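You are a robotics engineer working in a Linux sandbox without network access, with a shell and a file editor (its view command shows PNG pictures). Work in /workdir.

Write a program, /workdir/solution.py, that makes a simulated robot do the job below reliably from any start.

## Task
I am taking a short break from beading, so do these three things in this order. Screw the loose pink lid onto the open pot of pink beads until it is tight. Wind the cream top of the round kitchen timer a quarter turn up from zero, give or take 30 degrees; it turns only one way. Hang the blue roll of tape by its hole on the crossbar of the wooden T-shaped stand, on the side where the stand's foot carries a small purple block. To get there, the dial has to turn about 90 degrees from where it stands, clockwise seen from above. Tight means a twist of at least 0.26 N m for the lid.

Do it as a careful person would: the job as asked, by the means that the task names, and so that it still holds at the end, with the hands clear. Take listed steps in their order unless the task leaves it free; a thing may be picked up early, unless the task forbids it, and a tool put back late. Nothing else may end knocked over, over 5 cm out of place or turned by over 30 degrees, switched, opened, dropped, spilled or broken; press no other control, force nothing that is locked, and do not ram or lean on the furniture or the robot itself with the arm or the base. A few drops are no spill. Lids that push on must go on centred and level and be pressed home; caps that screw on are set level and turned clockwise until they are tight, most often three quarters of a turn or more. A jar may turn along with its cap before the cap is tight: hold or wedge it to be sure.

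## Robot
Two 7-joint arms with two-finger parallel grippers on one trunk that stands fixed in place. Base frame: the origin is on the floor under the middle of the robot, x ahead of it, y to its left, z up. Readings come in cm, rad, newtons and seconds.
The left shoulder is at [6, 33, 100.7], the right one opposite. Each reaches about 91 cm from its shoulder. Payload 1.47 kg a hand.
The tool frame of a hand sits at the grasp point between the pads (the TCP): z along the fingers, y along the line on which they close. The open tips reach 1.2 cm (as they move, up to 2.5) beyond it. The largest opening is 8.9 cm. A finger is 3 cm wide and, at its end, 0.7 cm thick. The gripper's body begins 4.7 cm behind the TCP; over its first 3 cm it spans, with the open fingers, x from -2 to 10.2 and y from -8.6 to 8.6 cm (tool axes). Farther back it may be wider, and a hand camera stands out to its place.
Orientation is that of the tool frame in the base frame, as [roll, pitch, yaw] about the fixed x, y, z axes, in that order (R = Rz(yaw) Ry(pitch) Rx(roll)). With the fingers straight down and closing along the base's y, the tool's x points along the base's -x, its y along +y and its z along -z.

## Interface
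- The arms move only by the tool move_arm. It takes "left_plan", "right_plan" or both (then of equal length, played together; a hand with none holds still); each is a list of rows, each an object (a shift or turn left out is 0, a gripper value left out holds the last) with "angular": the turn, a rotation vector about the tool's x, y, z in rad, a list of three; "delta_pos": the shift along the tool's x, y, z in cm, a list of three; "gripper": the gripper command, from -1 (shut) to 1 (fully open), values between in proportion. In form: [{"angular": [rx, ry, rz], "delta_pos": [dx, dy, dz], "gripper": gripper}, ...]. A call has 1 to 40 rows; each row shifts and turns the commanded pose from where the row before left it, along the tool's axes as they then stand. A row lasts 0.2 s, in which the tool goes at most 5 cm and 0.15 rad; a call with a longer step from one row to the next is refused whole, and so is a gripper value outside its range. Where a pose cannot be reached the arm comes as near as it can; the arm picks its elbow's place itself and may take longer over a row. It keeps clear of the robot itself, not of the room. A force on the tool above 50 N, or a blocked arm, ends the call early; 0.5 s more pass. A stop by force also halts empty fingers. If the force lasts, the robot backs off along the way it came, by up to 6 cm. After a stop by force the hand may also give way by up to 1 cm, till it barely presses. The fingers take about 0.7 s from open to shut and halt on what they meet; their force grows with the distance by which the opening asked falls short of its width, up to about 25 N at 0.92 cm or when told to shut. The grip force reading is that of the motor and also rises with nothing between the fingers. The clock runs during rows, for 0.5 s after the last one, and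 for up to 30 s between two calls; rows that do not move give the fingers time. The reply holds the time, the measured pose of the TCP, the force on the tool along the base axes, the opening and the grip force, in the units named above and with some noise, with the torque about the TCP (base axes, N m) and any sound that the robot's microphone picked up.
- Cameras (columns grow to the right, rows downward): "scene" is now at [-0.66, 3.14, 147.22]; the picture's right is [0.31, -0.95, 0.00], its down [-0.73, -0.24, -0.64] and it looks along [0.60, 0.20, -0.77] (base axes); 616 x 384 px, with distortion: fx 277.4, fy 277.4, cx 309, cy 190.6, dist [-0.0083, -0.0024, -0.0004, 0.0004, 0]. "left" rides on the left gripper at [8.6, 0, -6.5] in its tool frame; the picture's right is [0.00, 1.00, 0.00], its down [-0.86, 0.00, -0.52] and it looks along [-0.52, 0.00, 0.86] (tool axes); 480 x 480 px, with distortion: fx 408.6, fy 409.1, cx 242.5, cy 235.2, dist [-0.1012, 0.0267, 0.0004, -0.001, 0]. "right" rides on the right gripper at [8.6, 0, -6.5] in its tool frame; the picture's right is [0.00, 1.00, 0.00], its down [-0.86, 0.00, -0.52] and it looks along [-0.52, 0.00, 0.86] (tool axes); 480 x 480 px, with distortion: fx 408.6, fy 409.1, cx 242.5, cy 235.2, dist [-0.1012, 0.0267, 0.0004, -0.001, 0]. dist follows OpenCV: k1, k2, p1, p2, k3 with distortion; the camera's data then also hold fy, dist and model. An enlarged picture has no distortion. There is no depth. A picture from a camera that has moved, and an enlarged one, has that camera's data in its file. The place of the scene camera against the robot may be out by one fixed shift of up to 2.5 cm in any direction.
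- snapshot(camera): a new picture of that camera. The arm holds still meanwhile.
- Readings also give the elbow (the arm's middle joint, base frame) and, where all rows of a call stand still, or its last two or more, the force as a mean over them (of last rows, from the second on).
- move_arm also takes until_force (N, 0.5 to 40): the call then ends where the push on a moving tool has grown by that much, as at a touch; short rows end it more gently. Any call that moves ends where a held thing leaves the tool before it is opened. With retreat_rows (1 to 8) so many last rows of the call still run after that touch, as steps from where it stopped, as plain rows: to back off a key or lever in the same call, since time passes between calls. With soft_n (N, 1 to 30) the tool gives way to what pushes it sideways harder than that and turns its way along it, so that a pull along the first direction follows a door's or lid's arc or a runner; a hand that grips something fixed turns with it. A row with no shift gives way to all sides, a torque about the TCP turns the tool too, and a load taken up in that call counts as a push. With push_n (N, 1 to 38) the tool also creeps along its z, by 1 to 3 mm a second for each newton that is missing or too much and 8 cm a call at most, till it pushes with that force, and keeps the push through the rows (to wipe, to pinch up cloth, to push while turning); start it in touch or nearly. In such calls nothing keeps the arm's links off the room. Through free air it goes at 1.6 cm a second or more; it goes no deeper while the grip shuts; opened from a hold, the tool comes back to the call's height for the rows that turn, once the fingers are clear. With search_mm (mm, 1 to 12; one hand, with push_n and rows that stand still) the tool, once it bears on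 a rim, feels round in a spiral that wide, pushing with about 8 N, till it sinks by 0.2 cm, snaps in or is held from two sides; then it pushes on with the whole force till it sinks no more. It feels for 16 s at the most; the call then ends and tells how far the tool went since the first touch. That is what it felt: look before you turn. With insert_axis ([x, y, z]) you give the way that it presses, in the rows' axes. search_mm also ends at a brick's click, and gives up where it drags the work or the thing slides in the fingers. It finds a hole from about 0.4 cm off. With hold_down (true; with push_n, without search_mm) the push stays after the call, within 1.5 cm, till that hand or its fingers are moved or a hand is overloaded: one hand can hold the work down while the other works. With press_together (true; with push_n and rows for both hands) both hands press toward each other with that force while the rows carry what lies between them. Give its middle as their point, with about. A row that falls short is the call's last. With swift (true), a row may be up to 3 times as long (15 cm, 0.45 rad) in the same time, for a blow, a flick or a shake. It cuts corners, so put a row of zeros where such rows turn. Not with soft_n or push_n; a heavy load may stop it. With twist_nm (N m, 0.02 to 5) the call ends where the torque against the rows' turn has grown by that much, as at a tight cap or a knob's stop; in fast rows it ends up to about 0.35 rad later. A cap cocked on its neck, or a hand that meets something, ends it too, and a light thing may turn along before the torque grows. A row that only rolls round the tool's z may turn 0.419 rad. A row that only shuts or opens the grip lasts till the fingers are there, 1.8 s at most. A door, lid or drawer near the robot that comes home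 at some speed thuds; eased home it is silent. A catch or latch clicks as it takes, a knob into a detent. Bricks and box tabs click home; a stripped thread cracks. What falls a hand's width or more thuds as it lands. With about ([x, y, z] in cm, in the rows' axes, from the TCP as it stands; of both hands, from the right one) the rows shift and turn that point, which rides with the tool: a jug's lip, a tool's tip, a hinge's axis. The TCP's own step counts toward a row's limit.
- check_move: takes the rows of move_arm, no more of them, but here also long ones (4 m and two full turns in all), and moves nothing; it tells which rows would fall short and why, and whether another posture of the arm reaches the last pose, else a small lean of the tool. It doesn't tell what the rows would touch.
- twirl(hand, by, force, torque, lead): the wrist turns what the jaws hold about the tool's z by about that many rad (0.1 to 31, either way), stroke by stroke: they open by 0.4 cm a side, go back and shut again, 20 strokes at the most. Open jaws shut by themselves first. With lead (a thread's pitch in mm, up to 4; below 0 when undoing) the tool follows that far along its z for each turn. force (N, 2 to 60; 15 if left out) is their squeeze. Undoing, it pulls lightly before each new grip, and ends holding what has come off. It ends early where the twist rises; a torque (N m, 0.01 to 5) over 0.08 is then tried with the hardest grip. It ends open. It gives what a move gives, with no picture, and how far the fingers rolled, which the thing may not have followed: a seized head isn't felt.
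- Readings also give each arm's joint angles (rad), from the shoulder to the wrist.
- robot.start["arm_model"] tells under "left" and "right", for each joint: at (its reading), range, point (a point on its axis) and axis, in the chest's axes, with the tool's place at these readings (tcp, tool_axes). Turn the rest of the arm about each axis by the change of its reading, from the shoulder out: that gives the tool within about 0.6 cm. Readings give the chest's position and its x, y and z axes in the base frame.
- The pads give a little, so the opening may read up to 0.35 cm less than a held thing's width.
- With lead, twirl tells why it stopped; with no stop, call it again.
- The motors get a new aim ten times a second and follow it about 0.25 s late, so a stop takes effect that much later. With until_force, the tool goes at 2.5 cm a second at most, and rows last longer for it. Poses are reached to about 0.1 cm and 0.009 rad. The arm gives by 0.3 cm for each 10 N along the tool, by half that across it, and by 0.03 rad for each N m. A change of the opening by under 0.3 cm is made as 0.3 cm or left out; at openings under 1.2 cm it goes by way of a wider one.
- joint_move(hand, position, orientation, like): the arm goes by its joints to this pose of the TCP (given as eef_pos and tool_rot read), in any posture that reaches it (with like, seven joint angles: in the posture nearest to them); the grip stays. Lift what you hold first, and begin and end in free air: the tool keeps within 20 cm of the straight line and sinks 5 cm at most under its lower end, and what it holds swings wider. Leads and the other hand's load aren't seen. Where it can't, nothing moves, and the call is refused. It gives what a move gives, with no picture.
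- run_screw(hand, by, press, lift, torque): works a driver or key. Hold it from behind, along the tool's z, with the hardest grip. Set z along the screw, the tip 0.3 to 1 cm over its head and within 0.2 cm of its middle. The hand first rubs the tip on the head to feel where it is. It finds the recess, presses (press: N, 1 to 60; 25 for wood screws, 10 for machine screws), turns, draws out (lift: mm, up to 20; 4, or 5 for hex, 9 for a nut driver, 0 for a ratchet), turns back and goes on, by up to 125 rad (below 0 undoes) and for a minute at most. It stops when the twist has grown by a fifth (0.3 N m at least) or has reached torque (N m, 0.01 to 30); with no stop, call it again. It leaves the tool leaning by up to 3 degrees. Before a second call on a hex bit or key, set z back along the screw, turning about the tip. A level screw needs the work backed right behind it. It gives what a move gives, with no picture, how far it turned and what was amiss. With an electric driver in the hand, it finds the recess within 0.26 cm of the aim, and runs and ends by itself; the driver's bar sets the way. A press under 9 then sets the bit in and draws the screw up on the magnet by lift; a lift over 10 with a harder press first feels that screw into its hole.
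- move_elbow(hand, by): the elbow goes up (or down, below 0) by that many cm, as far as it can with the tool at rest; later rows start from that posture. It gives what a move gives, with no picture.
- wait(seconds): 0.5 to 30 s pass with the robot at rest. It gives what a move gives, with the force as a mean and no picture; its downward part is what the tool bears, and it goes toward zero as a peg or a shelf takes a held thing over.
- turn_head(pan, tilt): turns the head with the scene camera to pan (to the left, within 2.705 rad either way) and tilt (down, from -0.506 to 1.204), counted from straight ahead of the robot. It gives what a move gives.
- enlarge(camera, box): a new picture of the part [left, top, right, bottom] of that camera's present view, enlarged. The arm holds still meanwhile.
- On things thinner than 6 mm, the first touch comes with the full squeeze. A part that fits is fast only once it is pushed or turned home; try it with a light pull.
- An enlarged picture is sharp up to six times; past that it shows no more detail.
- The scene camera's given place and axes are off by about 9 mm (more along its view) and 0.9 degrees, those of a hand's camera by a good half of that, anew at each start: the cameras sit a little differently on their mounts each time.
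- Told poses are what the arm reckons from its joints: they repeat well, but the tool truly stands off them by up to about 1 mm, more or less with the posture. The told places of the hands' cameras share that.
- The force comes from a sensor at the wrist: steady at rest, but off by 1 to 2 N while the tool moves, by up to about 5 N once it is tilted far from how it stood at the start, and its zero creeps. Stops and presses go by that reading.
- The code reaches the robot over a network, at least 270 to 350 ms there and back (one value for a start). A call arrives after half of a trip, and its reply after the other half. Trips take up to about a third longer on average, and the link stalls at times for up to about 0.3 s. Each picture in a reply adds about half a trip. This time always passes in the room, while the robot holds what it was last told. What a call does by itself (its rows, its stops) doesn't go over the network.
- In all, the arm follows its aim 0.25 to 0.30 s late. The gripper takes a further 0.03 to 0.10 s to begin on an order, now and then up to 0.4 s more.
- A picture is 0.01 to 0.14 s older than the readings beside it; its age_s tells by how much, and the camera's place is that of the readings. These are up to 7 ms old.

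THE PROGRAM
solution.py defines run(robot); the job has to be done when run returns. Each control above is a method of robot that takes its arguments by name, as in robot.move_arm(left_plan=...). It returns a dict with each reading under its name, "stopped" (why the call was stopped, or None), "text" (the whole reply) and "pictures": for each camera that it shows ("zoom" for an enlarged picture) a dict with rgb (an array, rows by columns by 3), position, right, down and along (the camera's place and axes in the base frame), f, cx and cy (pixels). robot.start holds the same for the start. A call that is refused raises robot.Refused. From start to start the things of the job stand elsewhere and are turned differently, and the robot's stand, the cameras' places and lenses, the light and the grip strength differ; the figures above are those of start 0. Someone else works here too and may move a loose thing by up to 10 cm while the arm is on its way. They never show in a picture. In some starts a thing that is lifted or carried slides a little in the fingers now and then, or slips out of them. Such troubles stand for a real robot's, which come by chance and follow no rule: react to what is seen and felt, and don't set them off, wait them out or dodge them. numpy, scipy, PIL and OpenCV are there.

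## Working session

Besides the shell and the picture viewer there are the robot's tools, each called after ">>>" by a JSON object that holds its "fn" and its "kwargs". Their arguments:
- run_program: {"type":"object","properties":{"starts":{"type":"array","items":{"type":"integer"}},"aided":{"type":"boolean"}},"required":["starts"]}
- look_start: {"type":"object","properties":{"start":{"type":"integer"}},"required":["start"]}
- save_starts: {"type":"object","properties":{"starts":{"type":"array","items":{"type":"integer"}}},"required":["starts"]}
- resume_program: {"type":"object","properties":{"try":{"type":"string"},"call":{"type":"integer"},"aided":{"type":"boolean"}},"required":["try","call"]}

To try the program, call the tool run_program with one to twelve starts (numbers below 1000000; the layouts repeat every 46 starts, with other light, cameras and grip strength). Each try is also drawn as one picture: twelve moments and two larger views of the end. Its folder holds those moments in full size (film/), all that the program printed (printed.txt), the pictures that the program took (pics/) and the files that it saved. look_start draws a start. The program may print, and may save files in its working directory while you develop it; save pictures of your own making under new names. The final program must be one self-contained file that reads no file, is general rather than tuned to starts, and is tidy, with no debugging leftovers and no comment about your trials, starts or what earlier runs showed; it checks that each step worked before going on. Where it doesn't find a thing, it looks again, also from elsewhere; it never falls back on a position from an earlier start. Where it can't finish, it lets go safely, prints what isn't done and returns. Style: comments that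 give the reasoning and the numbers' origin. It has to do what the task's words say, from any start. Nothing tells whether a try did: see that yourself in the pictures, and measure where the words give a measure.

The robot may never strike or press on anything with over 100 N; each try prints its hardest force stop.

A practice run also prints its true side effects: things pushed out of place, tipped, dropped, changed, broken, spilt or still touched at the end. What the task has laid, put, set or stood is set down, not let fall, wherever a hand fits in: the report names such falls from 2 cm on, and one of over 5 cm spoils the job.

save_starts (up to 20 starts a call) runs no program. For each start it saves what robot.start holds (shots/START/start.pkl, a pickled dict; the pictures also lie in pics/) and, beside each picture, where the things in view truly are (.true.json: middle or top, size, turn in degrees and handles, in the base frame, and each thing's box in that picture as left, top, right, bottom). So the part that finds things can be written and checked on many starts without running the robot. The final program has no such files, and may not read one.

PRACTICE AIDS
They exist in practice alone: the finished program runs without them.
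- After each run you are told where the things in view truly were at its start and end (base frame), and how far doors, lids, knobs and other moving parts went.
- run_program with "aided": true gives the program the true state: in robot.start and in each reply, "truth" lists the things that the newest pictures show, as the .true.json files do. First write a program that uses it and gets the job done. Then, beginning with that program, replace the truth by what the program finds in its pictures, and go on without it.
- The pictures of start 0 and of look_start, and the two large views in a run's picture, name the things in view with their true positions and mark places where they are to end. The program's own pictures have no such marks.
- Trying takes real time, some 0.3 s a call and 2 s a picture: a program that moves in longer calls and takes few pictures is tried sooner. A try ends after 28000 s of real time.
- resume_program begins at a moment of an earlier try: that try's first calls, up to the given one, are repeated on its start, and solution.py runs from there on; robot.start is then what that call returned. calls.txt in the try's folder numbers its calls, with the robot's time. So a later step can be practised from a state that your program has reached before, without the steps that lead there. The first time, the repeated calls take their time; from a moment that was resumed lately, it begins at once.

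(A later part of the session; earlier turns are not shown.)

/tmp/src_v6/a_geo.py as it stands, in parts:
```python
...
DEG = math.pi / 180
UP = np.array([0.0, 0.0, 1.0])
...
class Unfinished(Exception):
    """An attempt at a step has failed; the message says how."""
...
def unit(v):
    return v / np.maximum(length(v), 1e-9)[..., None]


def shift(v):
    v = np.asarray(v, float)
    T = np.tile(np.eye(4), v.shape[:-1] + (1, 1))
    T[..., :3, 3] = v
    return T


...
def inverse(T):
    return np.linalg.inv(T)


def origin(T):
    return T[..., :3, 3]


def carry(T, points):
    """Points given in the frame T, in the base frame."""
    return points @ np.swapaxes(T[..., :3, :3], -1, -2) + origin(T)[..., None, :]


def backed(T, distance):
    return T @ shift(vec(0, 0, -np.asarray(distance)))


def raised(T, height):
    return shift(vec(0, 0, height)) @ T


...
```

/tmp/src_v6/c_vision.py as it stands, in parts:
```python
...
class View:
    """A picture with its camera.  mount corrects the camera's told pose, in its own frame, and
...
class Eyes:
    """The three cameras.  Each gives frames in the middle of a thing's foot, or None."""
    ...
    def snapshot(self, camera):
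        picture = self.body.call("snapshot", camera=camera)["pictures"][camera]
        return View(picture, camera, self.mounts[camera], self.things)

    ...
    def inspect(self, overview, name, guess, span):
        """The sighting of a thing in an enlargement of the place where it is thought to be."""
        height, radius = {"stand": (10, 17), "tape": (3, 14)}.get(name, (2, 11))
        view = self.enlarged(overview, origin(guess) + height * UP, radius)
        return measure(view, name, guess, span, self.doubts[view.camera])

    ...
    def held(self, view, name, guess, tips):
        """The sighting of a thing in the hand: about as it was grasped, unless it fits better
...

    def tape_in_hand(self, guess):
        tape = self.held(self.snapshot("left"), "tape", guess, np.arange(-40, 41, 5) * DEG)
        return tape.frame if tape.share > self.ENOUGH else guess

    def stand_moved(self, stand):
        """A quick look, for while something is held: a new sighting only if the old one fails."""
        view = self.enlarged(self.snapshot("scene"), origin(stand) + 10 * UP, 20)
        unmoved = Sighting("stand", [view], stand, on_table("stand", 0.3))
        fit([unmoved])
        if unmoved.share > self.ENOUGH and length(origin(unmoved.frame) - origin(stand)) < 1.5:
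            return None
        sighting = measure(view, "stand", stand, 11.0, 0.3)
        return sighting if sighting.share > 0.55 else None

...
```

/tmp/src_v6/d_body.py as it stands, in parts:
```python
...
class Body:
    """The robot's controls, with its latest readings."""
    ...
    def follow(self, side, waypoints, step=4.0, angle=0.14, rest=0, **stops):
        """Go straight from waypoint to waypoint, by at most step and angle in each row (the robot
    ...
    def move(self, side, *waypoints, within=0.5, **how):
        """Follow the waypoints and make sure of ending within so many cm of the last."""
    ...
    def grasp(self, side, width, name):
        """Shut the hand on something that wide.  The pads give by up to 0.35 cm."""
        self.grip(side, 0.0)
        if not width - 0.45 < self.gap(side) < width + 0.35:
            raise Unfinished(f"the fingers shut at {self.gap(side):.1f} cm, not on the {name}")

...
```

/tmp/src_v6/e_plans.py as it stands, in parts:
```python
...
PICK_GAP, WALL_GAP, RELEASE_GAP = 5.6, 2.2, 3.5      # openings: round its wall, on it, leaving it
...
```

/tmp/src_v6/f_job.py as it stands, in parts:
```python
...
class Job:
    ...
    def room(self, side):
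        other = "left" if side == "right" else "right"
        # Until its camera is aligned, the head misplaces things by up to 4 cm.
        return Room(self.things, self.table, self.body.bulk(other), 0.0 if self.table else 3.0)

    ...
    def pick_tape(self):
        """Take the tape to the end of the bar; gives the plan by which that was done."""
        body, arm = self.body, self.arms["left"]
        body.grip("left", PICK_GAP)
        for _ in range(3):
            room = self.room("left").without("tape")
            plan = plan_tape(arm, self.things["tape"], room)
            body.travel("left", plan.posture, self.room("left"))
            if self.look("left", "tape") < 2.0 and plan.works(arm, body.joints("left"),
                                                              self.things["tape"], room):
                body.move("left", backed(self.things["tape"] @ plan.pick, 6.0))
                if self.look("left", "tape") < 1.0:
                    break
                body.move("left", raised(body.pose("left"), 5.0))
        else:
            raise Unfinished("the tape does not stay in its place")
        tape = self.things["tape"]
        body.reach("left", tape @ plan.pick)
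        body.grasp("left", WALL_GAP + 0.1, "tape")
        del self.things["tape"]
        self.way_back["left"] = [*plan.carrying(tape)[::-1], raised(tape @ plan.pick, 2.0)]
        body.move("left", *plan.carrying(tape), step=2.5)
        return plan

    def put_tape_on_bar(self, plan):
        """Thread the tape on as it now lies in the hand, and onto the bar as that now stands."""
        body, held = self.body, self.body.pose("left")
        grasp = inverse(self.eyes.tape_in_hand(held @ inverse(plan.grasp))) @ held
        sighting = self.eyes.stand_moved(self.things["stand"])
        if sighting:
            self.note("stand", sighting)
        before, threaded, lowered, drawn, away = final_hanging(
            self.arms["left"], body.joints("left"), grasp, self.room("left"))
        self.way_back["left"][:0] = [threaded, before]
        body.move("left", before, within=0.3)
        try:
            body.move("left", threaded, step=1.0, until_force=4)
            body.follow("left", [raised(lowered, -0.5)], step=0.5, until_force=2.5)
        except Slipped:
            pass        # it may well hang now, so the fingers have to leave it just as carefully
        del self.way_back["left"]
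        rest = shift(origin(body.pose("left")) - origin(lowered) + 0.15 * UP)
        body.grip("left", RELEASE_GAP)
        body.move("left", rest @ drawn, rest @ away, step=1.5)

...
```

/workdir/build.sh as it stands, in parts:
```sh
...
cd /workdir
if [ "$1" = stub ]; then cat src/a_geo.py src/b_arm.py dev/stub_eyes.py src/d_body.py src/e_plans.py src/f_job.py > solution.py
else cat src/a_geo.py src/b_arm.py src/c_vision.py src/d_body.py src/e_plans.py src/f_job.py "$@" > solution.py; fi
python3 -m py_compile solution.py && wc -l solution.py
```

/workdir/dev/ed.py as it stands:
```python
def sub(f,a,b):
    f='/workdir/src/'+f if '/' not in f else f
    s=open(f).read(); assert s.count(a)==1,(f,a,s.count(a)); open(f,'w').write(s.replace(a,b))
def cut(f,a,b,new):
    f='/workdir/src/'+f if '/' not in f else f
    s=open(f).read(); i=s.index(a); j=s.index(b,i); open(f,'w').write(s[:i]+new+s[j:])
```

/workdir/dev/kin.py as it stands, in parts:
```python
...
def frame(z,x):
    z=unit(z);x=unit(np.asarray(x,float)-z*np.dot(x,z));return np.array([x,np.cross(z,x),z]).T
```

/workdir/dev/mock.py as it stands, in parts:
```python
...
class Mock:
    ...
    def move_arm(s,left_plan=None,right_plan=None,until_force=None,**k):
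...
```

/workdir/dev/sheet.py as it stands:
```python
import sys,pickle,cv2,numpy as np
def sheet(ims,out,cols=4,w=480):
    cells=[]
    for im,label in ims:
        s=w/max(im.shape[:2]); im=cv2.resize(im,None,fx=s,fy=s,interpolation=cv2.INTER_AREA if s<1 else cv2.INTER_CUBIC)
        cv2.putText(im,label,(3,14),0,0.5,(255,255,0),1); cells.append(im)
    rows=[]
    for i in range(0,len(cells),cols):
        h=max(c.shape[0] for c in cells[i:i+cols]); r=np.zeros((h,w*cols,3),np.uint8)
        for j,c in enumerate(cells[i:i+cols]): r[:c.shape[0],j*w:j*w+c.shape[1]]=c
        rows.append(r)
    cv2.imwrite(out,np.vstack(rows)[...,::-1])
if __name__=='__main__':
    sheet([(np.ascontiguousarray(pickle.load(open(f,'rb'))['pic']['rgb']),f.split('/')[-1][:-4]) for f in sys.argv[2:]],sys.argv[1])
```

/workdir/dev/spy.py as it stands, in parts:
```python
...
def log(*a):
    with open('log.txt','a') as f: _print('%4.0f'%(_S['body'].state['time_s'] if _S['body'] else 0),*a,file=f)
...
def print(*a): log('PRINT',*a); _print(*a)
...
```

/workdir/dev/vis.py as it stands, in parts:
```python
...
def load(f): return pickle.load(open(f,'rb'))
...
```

```bash
cd /workdir; for f in runs/*/log.txt; do a=$(grep -c "at left.*'until_force': 2.5" $f); b=$(grep -c "stop move_arm.*'until_force': 2.5" $f); if [ $a != $b ]; then echo $f $a $b; grep -B6 -A4 "at left.*'until_force': 2.5" $f; fi; done; grep -H "held .* tape 0\.[45]" runs/*/log.txt; cat dev/ed.py; ls dev; sed -n 1,40p dev/vis.py
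```

```text
runs/028_start28/log.txt 1 0
 263 tape plan 7.5
 274   see 163 left tape 1.00 [ 0.07 -0.04] moved 0.2 
 276   see 165 left tape 0.92 [ 0.04 -0.04] moved 0.0 
 281 grasp left tape 2.16 28.2
 287 held 169 tape 0.65 slid [ 0.23 -0.22 -0.06] tipped 7.9 err [ 0.05 -0.1   0.09] tilt 84.0 true 88
 287   see 171 scene stand 0.19 [-0.06 -0.12] moved 0.1 yaw 80
 296   at left [62.84  2.44 87.3 ] {'until_force': 2.5}
 309 hangs 182 True 0.58 [ 5.47 -0.02 13.9 ]
 309 == hang up the tape True {'pink bead pot': 31.0, 'kitchen timer': 61.0} 94.0
 309 == clear the hands True {'pink bead pot': 31.0, 'kitchen timer': 61.0} 94.0
 309 PRINT All is done.
runs/026_start8/log.txt: 282 held 164 tape 0.47 slid [-0.    0.19 -0.15] tipped 0.3 err [ 0.07  0.13 -0.15] tilt 75.8 true 104
runs/034_start139/log.txt: 359 held 199 tape 0.59 slid [ 0.04 -0.14 -0.01] tipped 0.2 err [ 0.03 -0.3   0.02] tilt 89.8 true 91
runs/034_start66/log.txt: 332 held 203 tape 0.53 slid [ 0.18 -0.01  0.  ] tipped 0.2 err [ 0.   -0.    0.09] tilt 89.8 true 89
runs/035_start66/log.txt: 382 held 220 tape 0.55 slid [ 0.15 -0.01  0.01] tipped 0.2 err [-0.01 -0.    0.09] tilt 89.9 true 89
def sub(f,a,b):
    f='/workdir/src/'+f if '/' not in f else f
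    s=open(f).read(); assert s.count(a)==1,(f,a,s.count(a)); open(f,'w').write(s.replace(a,b))
def cut(f,a,b,new):
    f='/workdir/src/'+f if '/' not in f else f
    s=open(f).read(); i=s.index(a); j=s.index(b,i); open(f,'w').write(s[:i]+new+s[j:])
base.py
e1.py
e2.py
e3.py
e4.py
e5.py
e6.py
e7.py
ed.py
fl.py
grid.py
h1.py
h2.py
h3.py
h4.py
h5.py
hard.py
kin.py
lay.py
mock.py
sheet.py
spy.py
stat_see.py
stub_eyes.py
sum.sh
t1.py
t2.py
t3.py
t4.py
t5.py
t6.py
tab.py
tim.py
tim2.py
top.py
v1.py
v2.py
v3.py
v4.py
v5.py
v6.py
v7.py
v8.py
vis.py
x1.py
x2.py
x3.py
x4.py
x5.py
x6.py
yaw.py
import os; os.environ['OMP_NUM_THREADS']='1'
import pickle,glob,sys,time
sys.path.insert(0,'/workdir/dev')
for f in ('a_geo','b_arm','c_vision'): exec(open(f'/workdir/src/{f}.py').read())
from sheet import sheet
np.set_printoptions(precision=2,suppress=True,linewidth=150)
I=np.eye(4)
def load(f): return pickle.load(open(f,'rb'))
def true(T,name):
    if name in('stand','foot'):
        if "stand's bar" in T:
            b=T["stand's bar"]; a=b['yaw']*DEG; p=np.array(b['top'])-5*level(a)
            if 'bracelet stand' in T and abs(T['bracelet stand']['centre'][0]-p[0])<0.3: p=T['bracelet stand']['centre']
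        else: b=T['bracelet stand']; a=b['yaw']*DEG; p=b['centre']
        return shift([p[0],p[1],TABLE])@turn([0,0,a])
    k={'pot':'pink bead pot','beads':'pink bead pot','closed pot':'pink bead pot','lid':'lid','timer':'dial','tape':'masking tape'}[name]
    c=T[k]['centre']
    return shift([c[0],c[1],c[2]-0.6 if name=='lid' and c[2]>76 else TABLE])
def draw(v,name,frame,s=1,im=None):
    if im is None: im=cv2.resize(np.clip(v.rgb,0,255).astype(np.uint8),None,fx=s,fy=s,interpolation=cv2.INTER_CUBIC)
    _,px,n,sc,sh=(a[0] for a in v.trace(name,frame[None],60))
    for p in px[sh]: cv2.circle(im,tuple(np.round((p+0.5)*s-0.5).astype(int).tolist()),1,(0,255,0),-1)
    return im
def view_of(f):
    d=load(f); return View(d['pic'],d['cam'],d['mount'],{}),d
```

```bash
cd /workdir; cat > /tmp/t522.py <<'EOF'
import sys; sys.path.insert(0,'/workdir/dev')
exec(open('/workdir/dev/vis.py').read())
import json
from PIL import Image
def pic(n):
    d=json.load(open(f'/workdir/runs/056_start522/pics/{n}.json')); d['rgb']=np.array(Image.open(f'/workdir/runs/056_start522/pics/{n}.png').convert('RGB')); return d
def tool(d):
    r,dn,a=(np.array(d[k]) for k in('right','down','along'))
    x=unit(-0.857*dn-0.515*a); z=unit(-0.515*dn+0.857*a); T=np.eye(4); T[:3,:3]=np.array([x,r,z]).T
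    T[:3,3]=np.array(d['position'])-8.6*x+6.5*z; return T
pick=tool(pic('204_left')); pick[:3,3]=[62.81,30.88,78.18]
tape=shift([67.3,29.9,75.])
d=pic('210_left'); T=tool(d)
class B:
    def pose(s,c): return T
e=Eyes(B(),{})
v=View(d,'left',I,{})
for name,g in (('planned',T@inverse(pick)@tape),('true side',T@inverse(pick)@shift([58.3,31.4,75.]))):
    t=time.time(); s=e.held(v,'tape',g,np.arange(-40,41,5)*DEG); print(name,s.share,carry(s.frame,1.25*UP[None]),time.time()-t)
EOF
python3 /tmp/t522.py; grep -n "def tape_grasps" -A28 src/e_plans.py
```

```text
planned 0.014367816091954025 [[83.39 12.37 91.4 ]] 0.21661376953125
true side 0.6609195402298851 [[78.79 11.79 84.09]] 0.1854689121246338
232:def tape_grasps(tape):
233-    """The grasps that suit the tape as it lies, each with its cost."""
234-    if tape[2, 2] < math.cos(50 * DEG):
235-        return [(face_grasp(side), 0.0) for side in (1, -1)]
236-    return [(wall_grasp(side, lean), abs(lean))
237-            for side in (1, -1) for lean in (-22 * DEG, 22 * DEG, -38 * DEG)]
238-
239-
240-def with_tape(grasp):
241-    held = np.c_[carry(inverse(grasp), TAPE_BALLS[:, :3]), TAPE_BALLS[:, 3]]
242-    return np.r_[hand_balls(WALL_GAP), held]
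243-
244-
245-def hanging_ways(clocks):
246-    """Ways to present the tape to the bar, as turns in the stand's frame, and their costs.
247-
248-    The hand may be on either face of the tape and anywhere round it.  As the hole is six
249-    times as wide as the bar, the tape may also be askew, which gives the arm more reach.
250-    """
251-    askew = [(0.0, 0.0)] + [(a * DEG, b * 45 * DEG) for a in (14, 27) for b in range(8)]
252-    face, clock, askew = options((1, -1), clocks, askew)
253-    amount, way = askew.T
254-    ways = (turn(vec(0, amount * np.cos(way), amount * np.sin(way)))
255-            @ turn(vec(0, face * math.pi / 2, 0)) @ turn(vec(0, 0, clock)))
256-    return ways, (amount / (16 * DEG)) ** 2
257-
258-
259-def hanging_route(stand, ways, grasp):
260-    """Before the bar's end, threaded on, lowered onto the bar, fingers drawn out, and away.
```

```bash
cd /workdir; python3 - <<'EOF'
import sys; sys.path.insert(0,'dev')
from ed import *
cut('c_vision.py','    def tape_in_hand(self, guess):','    def stand_moved','''    def tape_in_hand(self, guess):
        """Where the gripped tape is.  Its wall is as wide all round, so only a look tells whether
        the fingers have the planned side: then about half of its outline fits, else none."""
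        tape = self.held(self.snapshot("left"), "tape", guess, np.arange(-40, 41, 5) * DEG)
        if tape.share < 0.3:
            raise Unfinished("the tape is not in the hand as planned")
        return tape.frame

''')
sub('f_job.py','''        body.grasp("left", WALL_GAP + 0.1, "tape")
        del self.things["tape"]
''','''        body.grasp("left", WALL_GAP + 0.1, "tape")
        self.eyes.tape_in_hand(tape)
        del self.things["tape"]
''')
sub('f_job.py','''        self.way_back["left"][:0] = [threaded, before]
''','''        self.way_back["left"][:0] = [lowered, threaded, before]
''')
sub('f_job.py','''            body.follow("left", [raised(lowered, -0.5)], step=0.5, until_force=2.5)
''','''            # The fingers open only once the bar is felt to bear the tape.
            if not body.follow("left", [raised(lowered, -1.5)], step=0.5, until_force=2.5):
                raise Unfinished("the tape does not meet the bar")
''')
EOF
./build.sh dev/spy.py; sed -n '/def pick_tape/,/def hang_tape/p' src/f_job.py; grep -n "def to_segment" -A8 src/a_geo.py
```

```text
2160 solution.py
    def pick_tape(self):
        """Take the tape to the end of the bar; gives the plan by which that was done."""
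        body, arm = self.body, self.arms["left"]
        body.grip("left", PICK_GAP)
        for _ in range(3):
            room = self.room("left").without("tape")
            plan = plan_tape(arm, self.things["tape"], room)
            body.travel("left", plan.posture, self.room("left"))
            if self.look("left", "tape") < 2.0 and plan.works(arm, body.joints("left"),
                                                              self.things["tape"], room):
                body.move("left", backed(self.things["tape"] @ plan.pick, 6.0))
                if self.look("left", "tape") < 1.0:
                    break
                body.move("left", raised(body.pose("left"), 5.0))
        else:
            raise Unfinished("the tape does not stay in its place")
        tape = self.things["tape"]
        body.reach("left", tape @ plan.pick)
        body.grasp("left", WALL_GAP + 0.1, "tape")
        self.eyes.tape_in_hand(tape)
        del self.things["tape"]
        self.way_back["left"] = [*plan.carrying(tape)[::-1], raised(tape @ plan.pick, 2.0)]
        body.move("left", *plan.carrying(tape), step=2.5)
        return plan

    def put_tape_on_bar(self, plan):
        """Thread the tape on as it now lies in the hand, and onto the bar as that now stands."""
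        body, held = self.body, self.body.pose("left")
        grasp = inverse(self.eyes.tape_in_hand(held @ inverse(plan.grasp))) @ held
        sighting = self.eyes.stand_moved(self.things["stand"])
        if sighting:
            self.note("stand", sighting)
        before, threaded, lowered, drawn, away = final_hanging(
            self.arms["left"], body.joints("left"), grasp, self.room("left"))
        self.way_back["left"][:0] = [lowered, threaded, before]
        body.move("left", before, within=0.3)
        try:
            body.move("left", threaded, step=1.0, until_force=4)
            # The fingers open only once the bar is felt to bear the tape.
            if not body.follow("left", [raised(lowered, -1.5)], step=0.5, until_force=2.5):
                raise Unfinished("the tape does not meet the bar")
        except Slipped:
            pass        # it may well hang now, so the fingers have to leave it just as carefully
        del self.way_back["left"]
        rest = shift(origin(body.pose("left")) - origin(lowered) + 0.15 * UP)
        body.grip("left", RELEASE_GAP)
        body.move("left", rest @ drawn, rest @ away, step=1.5)

    def hang_tape(self):
```

```bash
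cd /workdir; python3 - <<'EOF'
import sys; sys.path.insert(0,'dev')
from ed import *
sub('c_vision.py','then about half of its outline fits, else none."""','then half of its outline or more fits, else none."""')
EOF
cat > dev/x7.py <<'EOF'


# ---- dev only: make my own beliefs wrong once each, to exercise the two new checks
_X=dict(wall=0,bar=0)
_reach=Body.reach
def _reach2(s,side,*w,**k):
    import inspect
    if inspect.stack()[1].function=='pick_tape' and not _X['wall']:
        _X['wall']=1
        loc=inspect.stack()[1].frame.f_locals; tape=loc['tape']; pick=w[-1]
        d=(origin(tape)-origin(pick))@pick[:3,1]*pick[:3,1]*2
        log('X opposite wall',d)
        s.move(side,raised(s.pose(side),3),shift(d)@raised(s.pose(side),3))
        return _reach(s,side,shift(d)@backed(pick,6.0),shift(d)@pick,**k)
    return _reach(s,side,*w,**k)
Body.reach=_reach2
_fh=final_hanging
def final_hanging(arm,q,grasp,room):
    r=_fh(arm,q,grasp,room)
    if not _X['bar']:
        _X['bar']=1; log('X stand off')
        off=shift(room.things['stand'][:3,0]*7.5)
        return [r[0]]+[off@T for T in r[1:]]
    return r
EOF
./build.sh dev/spy.py dev/x7.py; awk 'length>100' src/*.py | head
```

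```text
2184 solution.py
```

>>> {"fn": "run_program", "kwargs": {"starts": [0,3,7,16], "aided": true}}

```text
start 0: the program ran to its end; ended at 535 s after 287 calls; force stops 0; side effects: none; picture: runs/060_start0/film.png
truly, at the start (base frame, cm): pink bead pot middle [56.8, -11.0, 78.0], turned -99.0 degrees; dial middle [78.0, -23.6, 79.8], turned to 0.0 degrees (shut 0.0, open 355.0); masking tape middle [55.3, 37.9, 76.2], turned 43.0 degrees; stand's bar top [70.7, 18.2, 92.8], turned -126.0 degrees; lid middle [58.0, -20.0, 75.6], turned -90.0 degrees
truly, at the end (base frame, cm): pink bead pot middle [56.4, -11.5, 78.0], turned -102.0 degrees; dial middle [78.0, -23.6, 79.8], turned to 89.6 degrees (shut 0.0, open 355.0); masking tape middle [70.5, 17.6, 89.0], turned 134.0 degrees; stand's bar top [70.8, 18.1, 92.8], turned -124.0 degrees
truly, parts that move: dial turns from 0 (shut) to 355 (open) degrees: 0 at the start, 0 to 99.3 on the way, 89.6 at the end; tool drawer slides from 0 (shut) to 280 (open) mm: 0 at the start, 0 to 0 on the way, 0 at the end; band drawer slides from 0 (shut) to 280 (open) mm: 0 at the start, 0 to 0 on the way, 0 at the end; kitchen scale tare button slides from 0 (shut) to 2 (open) mm: -0 at the start, -0 to -0 on the way, -0 at the end; band box lid turns from 0 (shut) to 115 (open) degrees: 115 at the start, 115 to 115 on the way, 115 at the end
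The lid is tight: it bore 0.47 N m.
While trying to hang up the tape: the tape is not in the hand as planned.
While trying to hang up the tape: the tape does not meet the bar.
All is done.

start 3: the program ran to its end; ended at 561 s after 306 calls; force stops 0; side effects: none; picture: runs/060_start3/film.png
truly, at the start (base frame, cm): pink bead pot middle [43.9, -10.0, 78.0], turned 113.0 degrees; dial middle [70.1, -11.7, 79.8], turned to 0.0 degrees (shut 0.0, open 355.0); masking tape middle [33.9, 32.2, 76.2], turned -3.0 degrees; stand's bar top [37.2, 1.7, 92.8], turned -128.0 degrees; bracelet stand middle [40.3, 5.7, 85.1], turned -128.0 degrees; loom base middle [39.9, 2.4, 76.8], turned -128.0 degrees; lid middle [33.0, -30.0, 75.6], turned -90.0 degrees; loose blue loom band middle [49.4, -22.1, 75.1]; loose blue loom band middle [49.9, -26.0, 75.1]; loose blue loom band middle [51.5, -20.0, 75.1]; loose blue loom band middle [51.8, -21.9, 75.2]; loose blue loom band middle [51.7, -26.1, 75.1]; loose blue loom band middle [52.5, -23.8, 75.1]; loose blue loom band middle [53.1, -22.9, 75.1]; loom hook middle [58.8, -4.2, 75.3], turned 48.0 degrees; loose pink loom band middle [57.9, -22.9, 75.1]
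truly, at the end (base frame, cm): pink bead pot middle [44.5, -10.3, 78.0], turned 119.0 degrees; dial middle [70.1, -11.5, 79.8], turned to 80.4 degrees (shut 0.0, open 355.0); masking tape middle [36.9, 1.3, 89.1], turned 170.0 degrees; stand's bar top [37.2, 1.7, 92.8], turned -128.0 degrees; kitchen scale tare button middle [51.4, 59.5, 76.9], slid to -0.0 (shut 0.0, open 0.2)
truly, parts that move: dial turns from 0 (shut) to 355 (open) degrees: 0 at the start, 0 to 103.1 on the way, 80.4 at the end; kitchen scale tare button slides from 0 (shut) to 2 (open) mm: -0 at the start, -0 to -0 on the way, -0 at the end; tool drawer slides from 0 (shut) to 280 (open) mm: 0 at the start, 0 to 0 on the way, 0 at the end; band drawer slides from 0 (shut) to 280 (open) mm: 0 at the start, 0 to 0 on the way, 0 at the end; band box lid turns from 0 (shut) to 115 (open) degrees: 115 at the start, 115 to 115 on the way, 115 at the end
While trying to screw the lid tight: the lid does not lie level in the fingers.
While letting go: it slipped from the fingers.
The lid is tight: it bore 0.49 N m.
While trying to hang up the tape: the fingers shut at 0.0 cm, not on the tape.
While trying to hang up the tape: the tape does not meet the bar.
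All is done.

start 7: the program ran to its end; ended at 447 s after 252 calls; force stops 0; side effects: none; picture: runs/060_start7/film.png
truly, at the start (base frame, cm): pink bead pot middle [54.7, -14.2, 78.0], turned -120.0 degrees; dial middle [72.0, -9.7, 79.8], turned to 0.0 degrees (shut 0.0, open 355.0); masking tape middle [59.1, 27.7, 76.2], turned -68.0 degrees; stand's bar top [65.5, 5.2, 92.8], turned -36.0 degrees; bracelet stand middle [61.4, 8.1, 85.1], turned -36.0 degrees; lid middle [53.0, -25.0, 75.6], turned -90.0 degrees; loom base middle [64.7, 7.8, 76.8], turned -36.0 degrees; loose blue loom band middle [69.9, -21.0, 75.1]; loose blue loom band middle [69.4, -17.2, 75.1]
truly, at the end (base frame, cm): pink bead pot middle [55.0, -13.7, 78.0], turned -120.0 degrees; dial middle [72.1, -9.5, 79.8], turned to 78.4 degrees (shut 0.0, open 355.0); masking tape middle [66.4, 4.7, 89.0], turned -155.0 degrees; stand's bar top [65.5, 5.2, 92.8], turned -35.0 degrees
truly, parts that move: dial turns from 0 (shut) to 355 (open) degrees: 0 at the start, 0 to 98.3 on the way, 78.4 at the end; tool drawer slides from 0 (shut) to 280 (open) mm: 0 at the start, 0 to 0 on the way, 0 at the end; band drawer slides from 0 (shut) to 280 (open) mm: 0 at the start, 0 to 0 on the way, 0 at the end; kitchen scale tare button slides from 0 (shut) to 2 (open) mm: -0 at the start, -0 to -0 on the way, -0 at the end
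The lid is tight: it bore 0.39 N m.
While trying to hang up the tape: the tape is not in the hand as planned.
While trying to hang up the tape: the tape does not meet the bar.
All is done.

start 16: the program ran to its end; ended at 511 s after 296 calls; force stops 0; side effects: none; picture: runs/060_start16/film.png
truly, at the start (base frame, cm): pink bead pot middle [54.4, -13.3, 78.0], turned -159.0 degrees; dial middle [59.7, 1.9, 79.8], turned to 0.0 degrees (shut 0.0, open 355.0); masking tape middle [67.3, 29.9, 76.2], turned 109.0 degrees; stand's bar top [82.5, 20.0, 92.8], turned -84.0 degrees; kitchen timer middle [59.7, 1.9, 76.7], turned -44.0 degrees; lid middle [63.0, -25.0, 75.6], turned -90.0 degrees
truly, at the end (base frame, cm): pink bead pot middle [54.1, -13.8, 78.0], turned -162.0 degrees; dial middle [59.5, 1.7, 79.8], turned to 90.5 degrees (shut 0.0, open 355.0); masking tape middle [82.6, 19.4, 89.0], turned 169.0 degrees; stand's bar top [82.5, 20.0, 92.8], turned -84.0 degrees
truly, parts that move: dial turns from 0 (shut) to 355 (open) degrees: 0 at the start, 0 to 100.5 on the way, 90.5 at the end; tool drawer slides from 0 (shut) to 280 (open) mm: 0 at the start, 0 to 0 on the way, 0 at the end; band drawer slides from 0 (shut) to 280 (open) mm: 0 at the start, 0 to 0 on the way, 0 at the end
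The lid is tight: it bore 0.43 N m.
While trying to hang up the tape: the tape is not in the hand as planned.
While trying to hang up the tape: the tape does not meet the bar.
While trying to hang up the tape: it slipped from the fingers.
All is done.
```

```bash
cd /workdir; for s in 0 3 7 16; do echo == $s; grep -E "held .* tape|X |PRINT|stop move_arm.*2.5|hangs|wound" runs/060_start$s/log.txt | cut -c1-150; done
```

```text
== 0
 236 PRINT The lid is tight: it bore 0.47 N m.
 281 wound right 101 stroke 102 lean 12 [ 0.4   1.08 -0.45  0.94  0.23  1.07  0.96]
 291 hangs 164 False 0.00 [ -1.76 -24.11   1.2 ]
 343 X opposite wall [8.83 0.   0.  ]
 351 held 190 tape 0.61 slid [ 0.12 -0.16 -0.08] tipped 0.2 err [ 0.06 -0.11 -0.13] tilt 0.2 true 1
 357 held 192 tape 0.02 slid [ 0.11 -0.06  0.07] tipped 0.0 err [ 7.63 -1.5   4.49] tilt 89.7 true 90
 357 PRINT While trying to hang up the tape: the tape is not in the hand as planned.
 373 hangs 200 False 0.00 [  8.32 -22.64   1.2 ]
 407 held 218 tape 0.65 slid [-0.04  0.   -0.11] tipped 0.5 err [ 0.14 -0.08 -0.16] tilt 0.5 true 0
 412 held 220 tape 0.63 slid [0.06 0.06 0.03] tipped 0.5 err [0.22 0.06 0.06] tilt 89.7 true 90
 412 X stand off
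 419 PRINT While trying to hang up the tape: the tape does not meet the bar.
 433 hangs 232 False 0.00 [  7.58 -22.84   1.2 ]
 463 wound right 99 stroke 17 lean 12 [ 0.2   0.92 -0.09  1.17  0.    0.84  0.31]
 510 held 273 tape 0.65 slid [ 0.   -0.04 -0.09] tipped 0.5 err [ 0.16 -0.02 -0.14] tilt 0.5 true 0
 515 held 275 tape 0.63 slid [ 0.11  0.03 -0.01] tipped 0.5 err [0.13 0.01 0.12] tilt 89.3 true 90
 525   stop move_arm stopped in row 8 (left hand): the force on the tool changed by as much {'until_force': 2.5}
 534 hangs 287 True 0.74 [ 5.54 -0.04 14.  ]
 534 PRINT All is done.
== 3
 104 PRINT While trying to screw the lid tight: the lid does not lie level in the fingers.
 115 PRINT While letting go: it slipped from the fingers.
 285 PRINT The lid is tight: it bore 0.49 N m.
 356 wound right 101 stroke 102 lean 1 [ 0.52  0.91 -0.31  1.17  0.26  1.09  0.15]
 367 hangs 207 False 0.00 [-17.05 -21.12   1.2 ]
 398 X opposite wall [7.74 4.47 0.  ]
 407 PRINT While trying to hang up the tape: the fingers shut at 0.0 cm, not on the tape.
 412 hangs 231 False 0.00 [ -9.3 -18.3   1.2]
 457 held 253 tape 0.84 slid [-0.15 -0.21 -0.03] tipped 0.5 err [-0.04 -0.23 -0.08] tilt 0.5 true 0
 464 held 255 tape 0.69 slid [-0.03 -0.02 -0.27] tipped 2.9 err [-0.19  0.04 -0.24] tilt 89.0 true 89
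 464 X stand off
 470 PRINT While trying to hang up the tape: the tape does not meet the bar.
 491 hangs 269 False 0.00 [ -8.93 -18.39   1.2 ]
 530 held 289 tape 0.86 slid [-0.15 -0.1   0.03] tipped 0.8 err [-0.06 -0.2  -0.02] tilt 0.8 true 1
 536 held 291 tape 0.70 slid [-0.11  0.03 -0.13] tipped 0.8 err [-0.17  0.   -0.2 ] tilt 89.9 true 90
 546   stop move_arm stopped in row 8 (left hand): the force on the tool changed by as much {'until_force': 2.5}
 560 hangs 306 True 0.57 [ 5.48  0.07 14.1 ]
 560 PRINT All is done.
== 7
 214 PRINT The lid is tight: it bore 0.39 N m.
 255 wound right 101 stroke 102 lean 13 [ 0.62  1.07 -0.45  0.93  0.18  1.19  1.45]
 268 hangs 161 False 0.04 [-13.02  14.66   1.2 ]
 292 X opposite wall [ 4.47 -7.74  0.  ]
 300 held 179 tape 0.82 slid [-0.3  -0.12  0.04] tipped 0.4 err [-0.3  -0.09 -0.01] tilt 0.4 true 0
 309 held 181 tape 0.16 slid [1.35 0.24 0.26] tipped 23.4 err [-2.56 -1.81  8.11] tilt 79.2 true 90
 309 PRINT While trying to hang up the tape: the tape is not in the hand as planned.
 328 hangs 189 False 0.05 [-21.79  18.     1.2 ]
 356 held 206 tape 0.81 slid [-0.26  0.07  0.08] tipped 0.7 err [-0.28  0.1   0.03] tilt 0.7 true 1
 364 held 208 tape 0.81 slid [-0.28  0.02 -0.17] tipped 0.9 err [-0.22 -0.03 -0.13] tilt 89.7 true 90
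 364 X stand off
 371 PRINT While trying to hang up the tape: the tape does not meet the bar.
 390 hangs 221 False 0.05 [-21.95  17.87   1.2 ]
 420 held 239 tape 0.81 slid [-0.3   0.08  0.07] tipped 0.7 err [-0.23  0.09  0.02] tilt 0.7 true 1
 429 held 241 tape 0.83 slid [-0.28  0.02 -0.11] tipped 0.8 err [-0.23 -0.06 -0.07] tilt 89.7 true 90
 439   stop move_arm stopped in row 8 (left hand): the force on the tool changed by as much {'until_force': 2.5}
 446 hangs 252 True 0.84 [ 6.03  0.09 14.  ]
 446 PRINT All is done.
== 16
 224 PRINT The lid is tight: it bore 0.43 N m.
 264 wound right 101 stroke 102 lean 1 [ 0.82  0.77 -0.34  1.42  0.26  1.    2.47]
 274 hangs 163 False 0.00 [ -6.49 -14.26   1.2 ]
 302 X opposite wall [ 8.83 -0.   -0.  ]
 310 held 183 tape 0.64 slid [ 0.18 -0.03 -0.12] tipped 0.2 err [ 0.14 -0.03 -0.17] tilt 0.2 true 0
 317 held 185 tape 0.03 slid [ 0.04 -0.02  0.22] tipped 0.0 err [ 4.39 -0.69  7.89] tilt 89.8 true 89
 317 PRINT While trying to hang up the tape: the tape is not in the hand as planned.
 335 hangs 193 False 0.01 [ -7.17 -22.92   1.2 ]
 361 held 209 tape 0.62 slid [ 0.09  0.06 -0.04] tipped 0.1 err [ 0.13  0.02 -0.09] tilt 0.1 true 1
 367 held 211 tape 0.62 slid [ 0.15 -0.05  0.05] tipped 0.2 err [ 0.07  0.08 -0.  ] tilt 89.9 true 89
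 367 X stand off
 374 PRINT While trying to hang up the tape: the tape does not meet the bar.
 391 hangs 224 False 0.01 [ -7.05 -22.99   1.2 ]
 417 held 240 tape 0.63 slid [ 0.02  0.08 -0.1 ] tipped 0.1 err [ 0.15  0.06 -0.15] tilt 0.1 true 0
 419 PRINT While trying to hang up the tape: it slipped from the fingers.
 423 hangs 245 False 0.01 [ -7.26 -23.31   1.2 ]
 451 wound right 99 stroke 17 lean 0 [ 0.62  0.73 -0.07  1.45  0.05  0.96  1.88]
 484 held 282 tape 0.62 slid [-0.   -0.01 -0.12] tipped 0.2 err [ 0.16 -0.04 -0.17] tilt 0.2 true 0
 490 held 284 tape 0.61 slid [ 0.17 -0.03 -0.08] tipped 0.2 err [ 0.06  0.07 -0.04] tilt 89.7 true 89
 500   stop move_arm stopped in row 8 (left hand): the force on the tool changed by as much {'until_force': 2.5}
 509 hangs 296 True 0.70 [ 5.56 -0.02 14.  ]
 509 PRINT All is done.
```

```bash
cd /workdir; python3 - <<'EOF'
import sys; sys.path.insert(0,'dev')
from ed import *
cut('c_vision.py','    def tape_in_hand(self, guess):','    def stand_moved','''    def tape_grasp(self, planned):
        """The left hand's pose in the frame of the tape that it grips.  The wall is as wide all
        round, so only a look tells whether the fingers have the planned side of it: then half of
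        the outline or more fits, else hardly any."""
        tool, tips = self.body.pose("left"), np.arange(-40, 41, 5) * DEG
        tape = self.held(self.snapshot("left"), "tape", tool @ inverse(planned), tips)
        if tape.share < 0.3:
            raise Unfinished("the tape is not in the hand as planned")
        return inverse(tape.frame) @ tool

''')
sub('f_job.py','''        self.eyes.tape_in_hand(tape)
''','''        self.eyes.tape_grasp(plan.grasp)     # while it can still be let go where it lies
''')
sub('f_job.py','''        body, held = self.body, self.body.pose("left")
        grasp = inverse(self.eyes.tape_in_hand(held @ inverse(plan.grasp))) @ held
''','''        body, grasp = self.body, self.eyes.tape_grasp(plan.grasp)
''')
EOF
grep -n "tape_in_hand" src/*.py dev/spy.py; ./build.sh dev/spy.py dev/x7.py; awk 'length>100' src/*.py | head
```

```text
2185 solution.py
```

>>> {"fn": "run_program", "kwargs": {"starts": [1,8,20,28], "aided": true}}

```text
start 1: the program ran to its end; ended at 500 s after 290 calls; force stops 0; side effects: none; picture: runs/061_start1/film.png
truly, at the start (base frame, cm): pink bead pot middle [67.0, -12.1, 78.0], turned 79.0 degrees; dial middle [57.1, 0.8, 79.8], turned to 0.0 degrees (shut 0.0, open 355.0); masking tape middle [54.9, 47.1, 76.2], turned -153.0 degrees; stand's bar top [74.6, 25.9, 92.8], turned 81.0 degrees
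truly, at the end (base frame, cm): pink bead pot middle [67.1, -12.5, 78.0], turned 71.0 degrees; dial middle [57.1, 0.9, 79.8], turned to 81.2 degrees (shut 0.0, open 355.0); masking tape middle [74.6, 26.5, 89.0], turned -174.0 degrees; stand's bar top [74.5, 26.0, 92.8], turned 82.0 degrees
truly, parts that move: dial turns from 0 (shut) to 355 (open) degrees: 0 at the start, 0 to 101.4 on the way, 81.2 at the end; tool drawer slides from 0 (shut) to 280 (open) mm: 0 at the start, 0 to 0 on the way, 0 at the end; kitchen scale tare button slides from 0 (shut) to 2 (open) mm: -0 at the start, -0 to -0 on the way, -0 at the end; band drawer slides from 0 (shut) to 280 (open) mm: 0 at the start, 0 to 0 on the way, 0 at the end
The lid is tight: it bore 0.38 N m.
While trying to hang up the tape: the tape is not in the hand as planned.
While trying to hang up the tape: the left hand met something on its way.
While trying to hang up the tape: the tape does not meet the bar.
All is done.

start 8: the program ran to its end; ended at 507 s after 281 calls; force stops 0; side effects: none; picture: runs/061_start8/film.png
truly, at the start (base frame, cm): pink bead pot middle [54.7, -32.9, 78.0], turned -160.0 degrees; dial middle [67.8, -26.3, 79.8], turned to 0.0 degrees (shut 0.0, open 355.0); masking tape middle [59.6, 44.5, 76.2], turned -146.0 degrees; stand's bar top [58.6, 11.5, 92.8], turned -168.0 degrees; bracelet stand middle [63.5, 12.5, 85.1], turned -168.0 degrees; loom base middle [61.1, 10.3, 76.8], turned -168.0 degrees
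truly, at the end (base frame, cm): pink bead pot middle [55.0, -33.2, 78.0], turned -170.0 degrees; dial middle [67.9, -26.5, 79.8], turned to 89.9 degrees (shut 0.0, open 355.0); masking tape middle [58.3, 11.4, 88.9], turned -62.0 degrees; stand's bar top [58.6, 11.5, 92.8], turned -168.0 degrees
truly, parts that move: dial turns from 0 (shut) to 355 (open) degrees: 0 at the start, 0 to 100.3 on the way, 89.9 at the end; tool drawer slides from 0 (shut) to 280 (open) mm: 0 at the start, 0 to 0 on the way, 0 at the end; kitchen scale tare button slides from 0 (shut) to 2 (open) mm: -0 at the start, -0 to -0 on the way, -0 at the end; band drawer slides from 0 (shut) to 280 (open) mm: 0 at the start, 0 to 0 on the way, 0 at the end
The lid is tight: it bore 0.43 N m.
While trying to hang up the tape: the tape is not in the hand as planned.
While trying to hang up the tape: the tape does not meet the bar.
All is done.

start 20: the program ran to its end; ended at 576 s after 335 calls; force stops 0; side effects: none; picture: runs/061_start20/film.png
truly, at the start (base frame, cm): pink bead pot middle [66.1, 2.4, 78.0], turned 22.0 degrees; dial middle [64.1, 15.5, 79.8], turned to 0.0 degrees (shut 0.0, open 355.0); masking tape middle [63.7, 42.2, 76.2], turned -143.0 degrees; stand's bar top [81.8, 25.2, 92.8], turned 66.0 degrees; kitchen timer middle [64.1, 15.5, 76.7], turned -87.0 degrees; lid middle [58.0, -25.0, 75.6], turned -90.0 degrees
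truly, at the end (base frame, cm): pink bead pot middle [66.3, 2.6, 78.0], turned 30.0 degrees; dial middle [63.9, 15.6, 79.8], turned to 91.4 degrees (shut 0.0, open 355.0); masking tape middle [81.7, 23.5, 88.9], turned 150.0 degrees; stand's bar top [82.6, 25.2, 92.8], turned 61.0 degrees
truly, parts that move: dial turns from 0 (shut) to 355 (open) degrees: 0 at the start, 0 to 103 on the way, 91.4 at the end; tool drawer slides from 0 (shut) to 280 (open) mm: 0 at the start, 0 to 0 on the way, 0 at the end; kitchen scale tare button slides from 0 (shut) to 2 (open) mm: -0 at the start, -0 to -0 on the way, -0 at the end; band drawer slides from 0 (shut) to 280 (open) mm: 0 at the start, 0 to 0 on the way, 0 at the end
The lid is tight: it bore 0.49 N m.
While trying to hang up the tape: the tape is not in the hand as planned.
While trying to hang up the tape: it slipped from the fingers.
While trying to hang up the tape: the tape does not meet the bar.
All is done.

start 28: the program ran to its end; ended at 430 s after 242 calls; force stops 0; side effects: none; picture: runs/061_start28/film.png
truly, at the start (base frame, cm): pink bead pot middle [50.6, -33.7, 78.0], turned 58.0 degrees; dial middle [75.9, -28.7, 79.8], turned to 0.0 degrees (shut 0.0, open 355.0); masking tape middle [62.2, 27.2, 76.2], turned -31.0 degrees; stand's bar top [67.7, 3.6, 92.8], turned -100.0 degrees; bracelet stand middle [68.6, 8.5, 85.1], turned -100.0 degrees; lid middle [58.0, -25.0, 75.6], turned -90.0 degrees; loom base middle [69.7, 5.4, 76.8], turned -100.0 degrees
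truly, at the end (base frame, cm): pink bead pot middle [51.0, -34.4, 78.0], turned 61.0 degrees; dial middle [75.9, -28.8, 79.8], turned to 83.2 degrees (shut 0.0, open 355.0); masking tape middle [67.6, 3.0, 89.0], turned -37.0 degrees; stand's bar top [67.6, 3.5, 92.8], turned -101.0 degrees
truly, parts that move: dial turns from 0 (shut) to 355 (open) degrees: 0 at the start, 0 to 99.8 on the way, 83.2 at the end; tool drawer slides from 0 (shut) to 280 (open) mm: 0 at the start, 0 to 0 on the way, 0 at the end; band drawer slides from 0 (shut) to 280 (open) mm: 0 at the start, 0 to 0 on the way, 0 at the end; band box lid turns from 0 (shut) to 115 (open) degrees: 115 at the start, 115 to 115 on the way, 115 at the end
The lid is tight: it bore 0.45 N m.
While trying to hang up the tape: the tape is not in the hand as planned.
While trying to hang up the tape: the tape does not meet the bar.
All is done.
```

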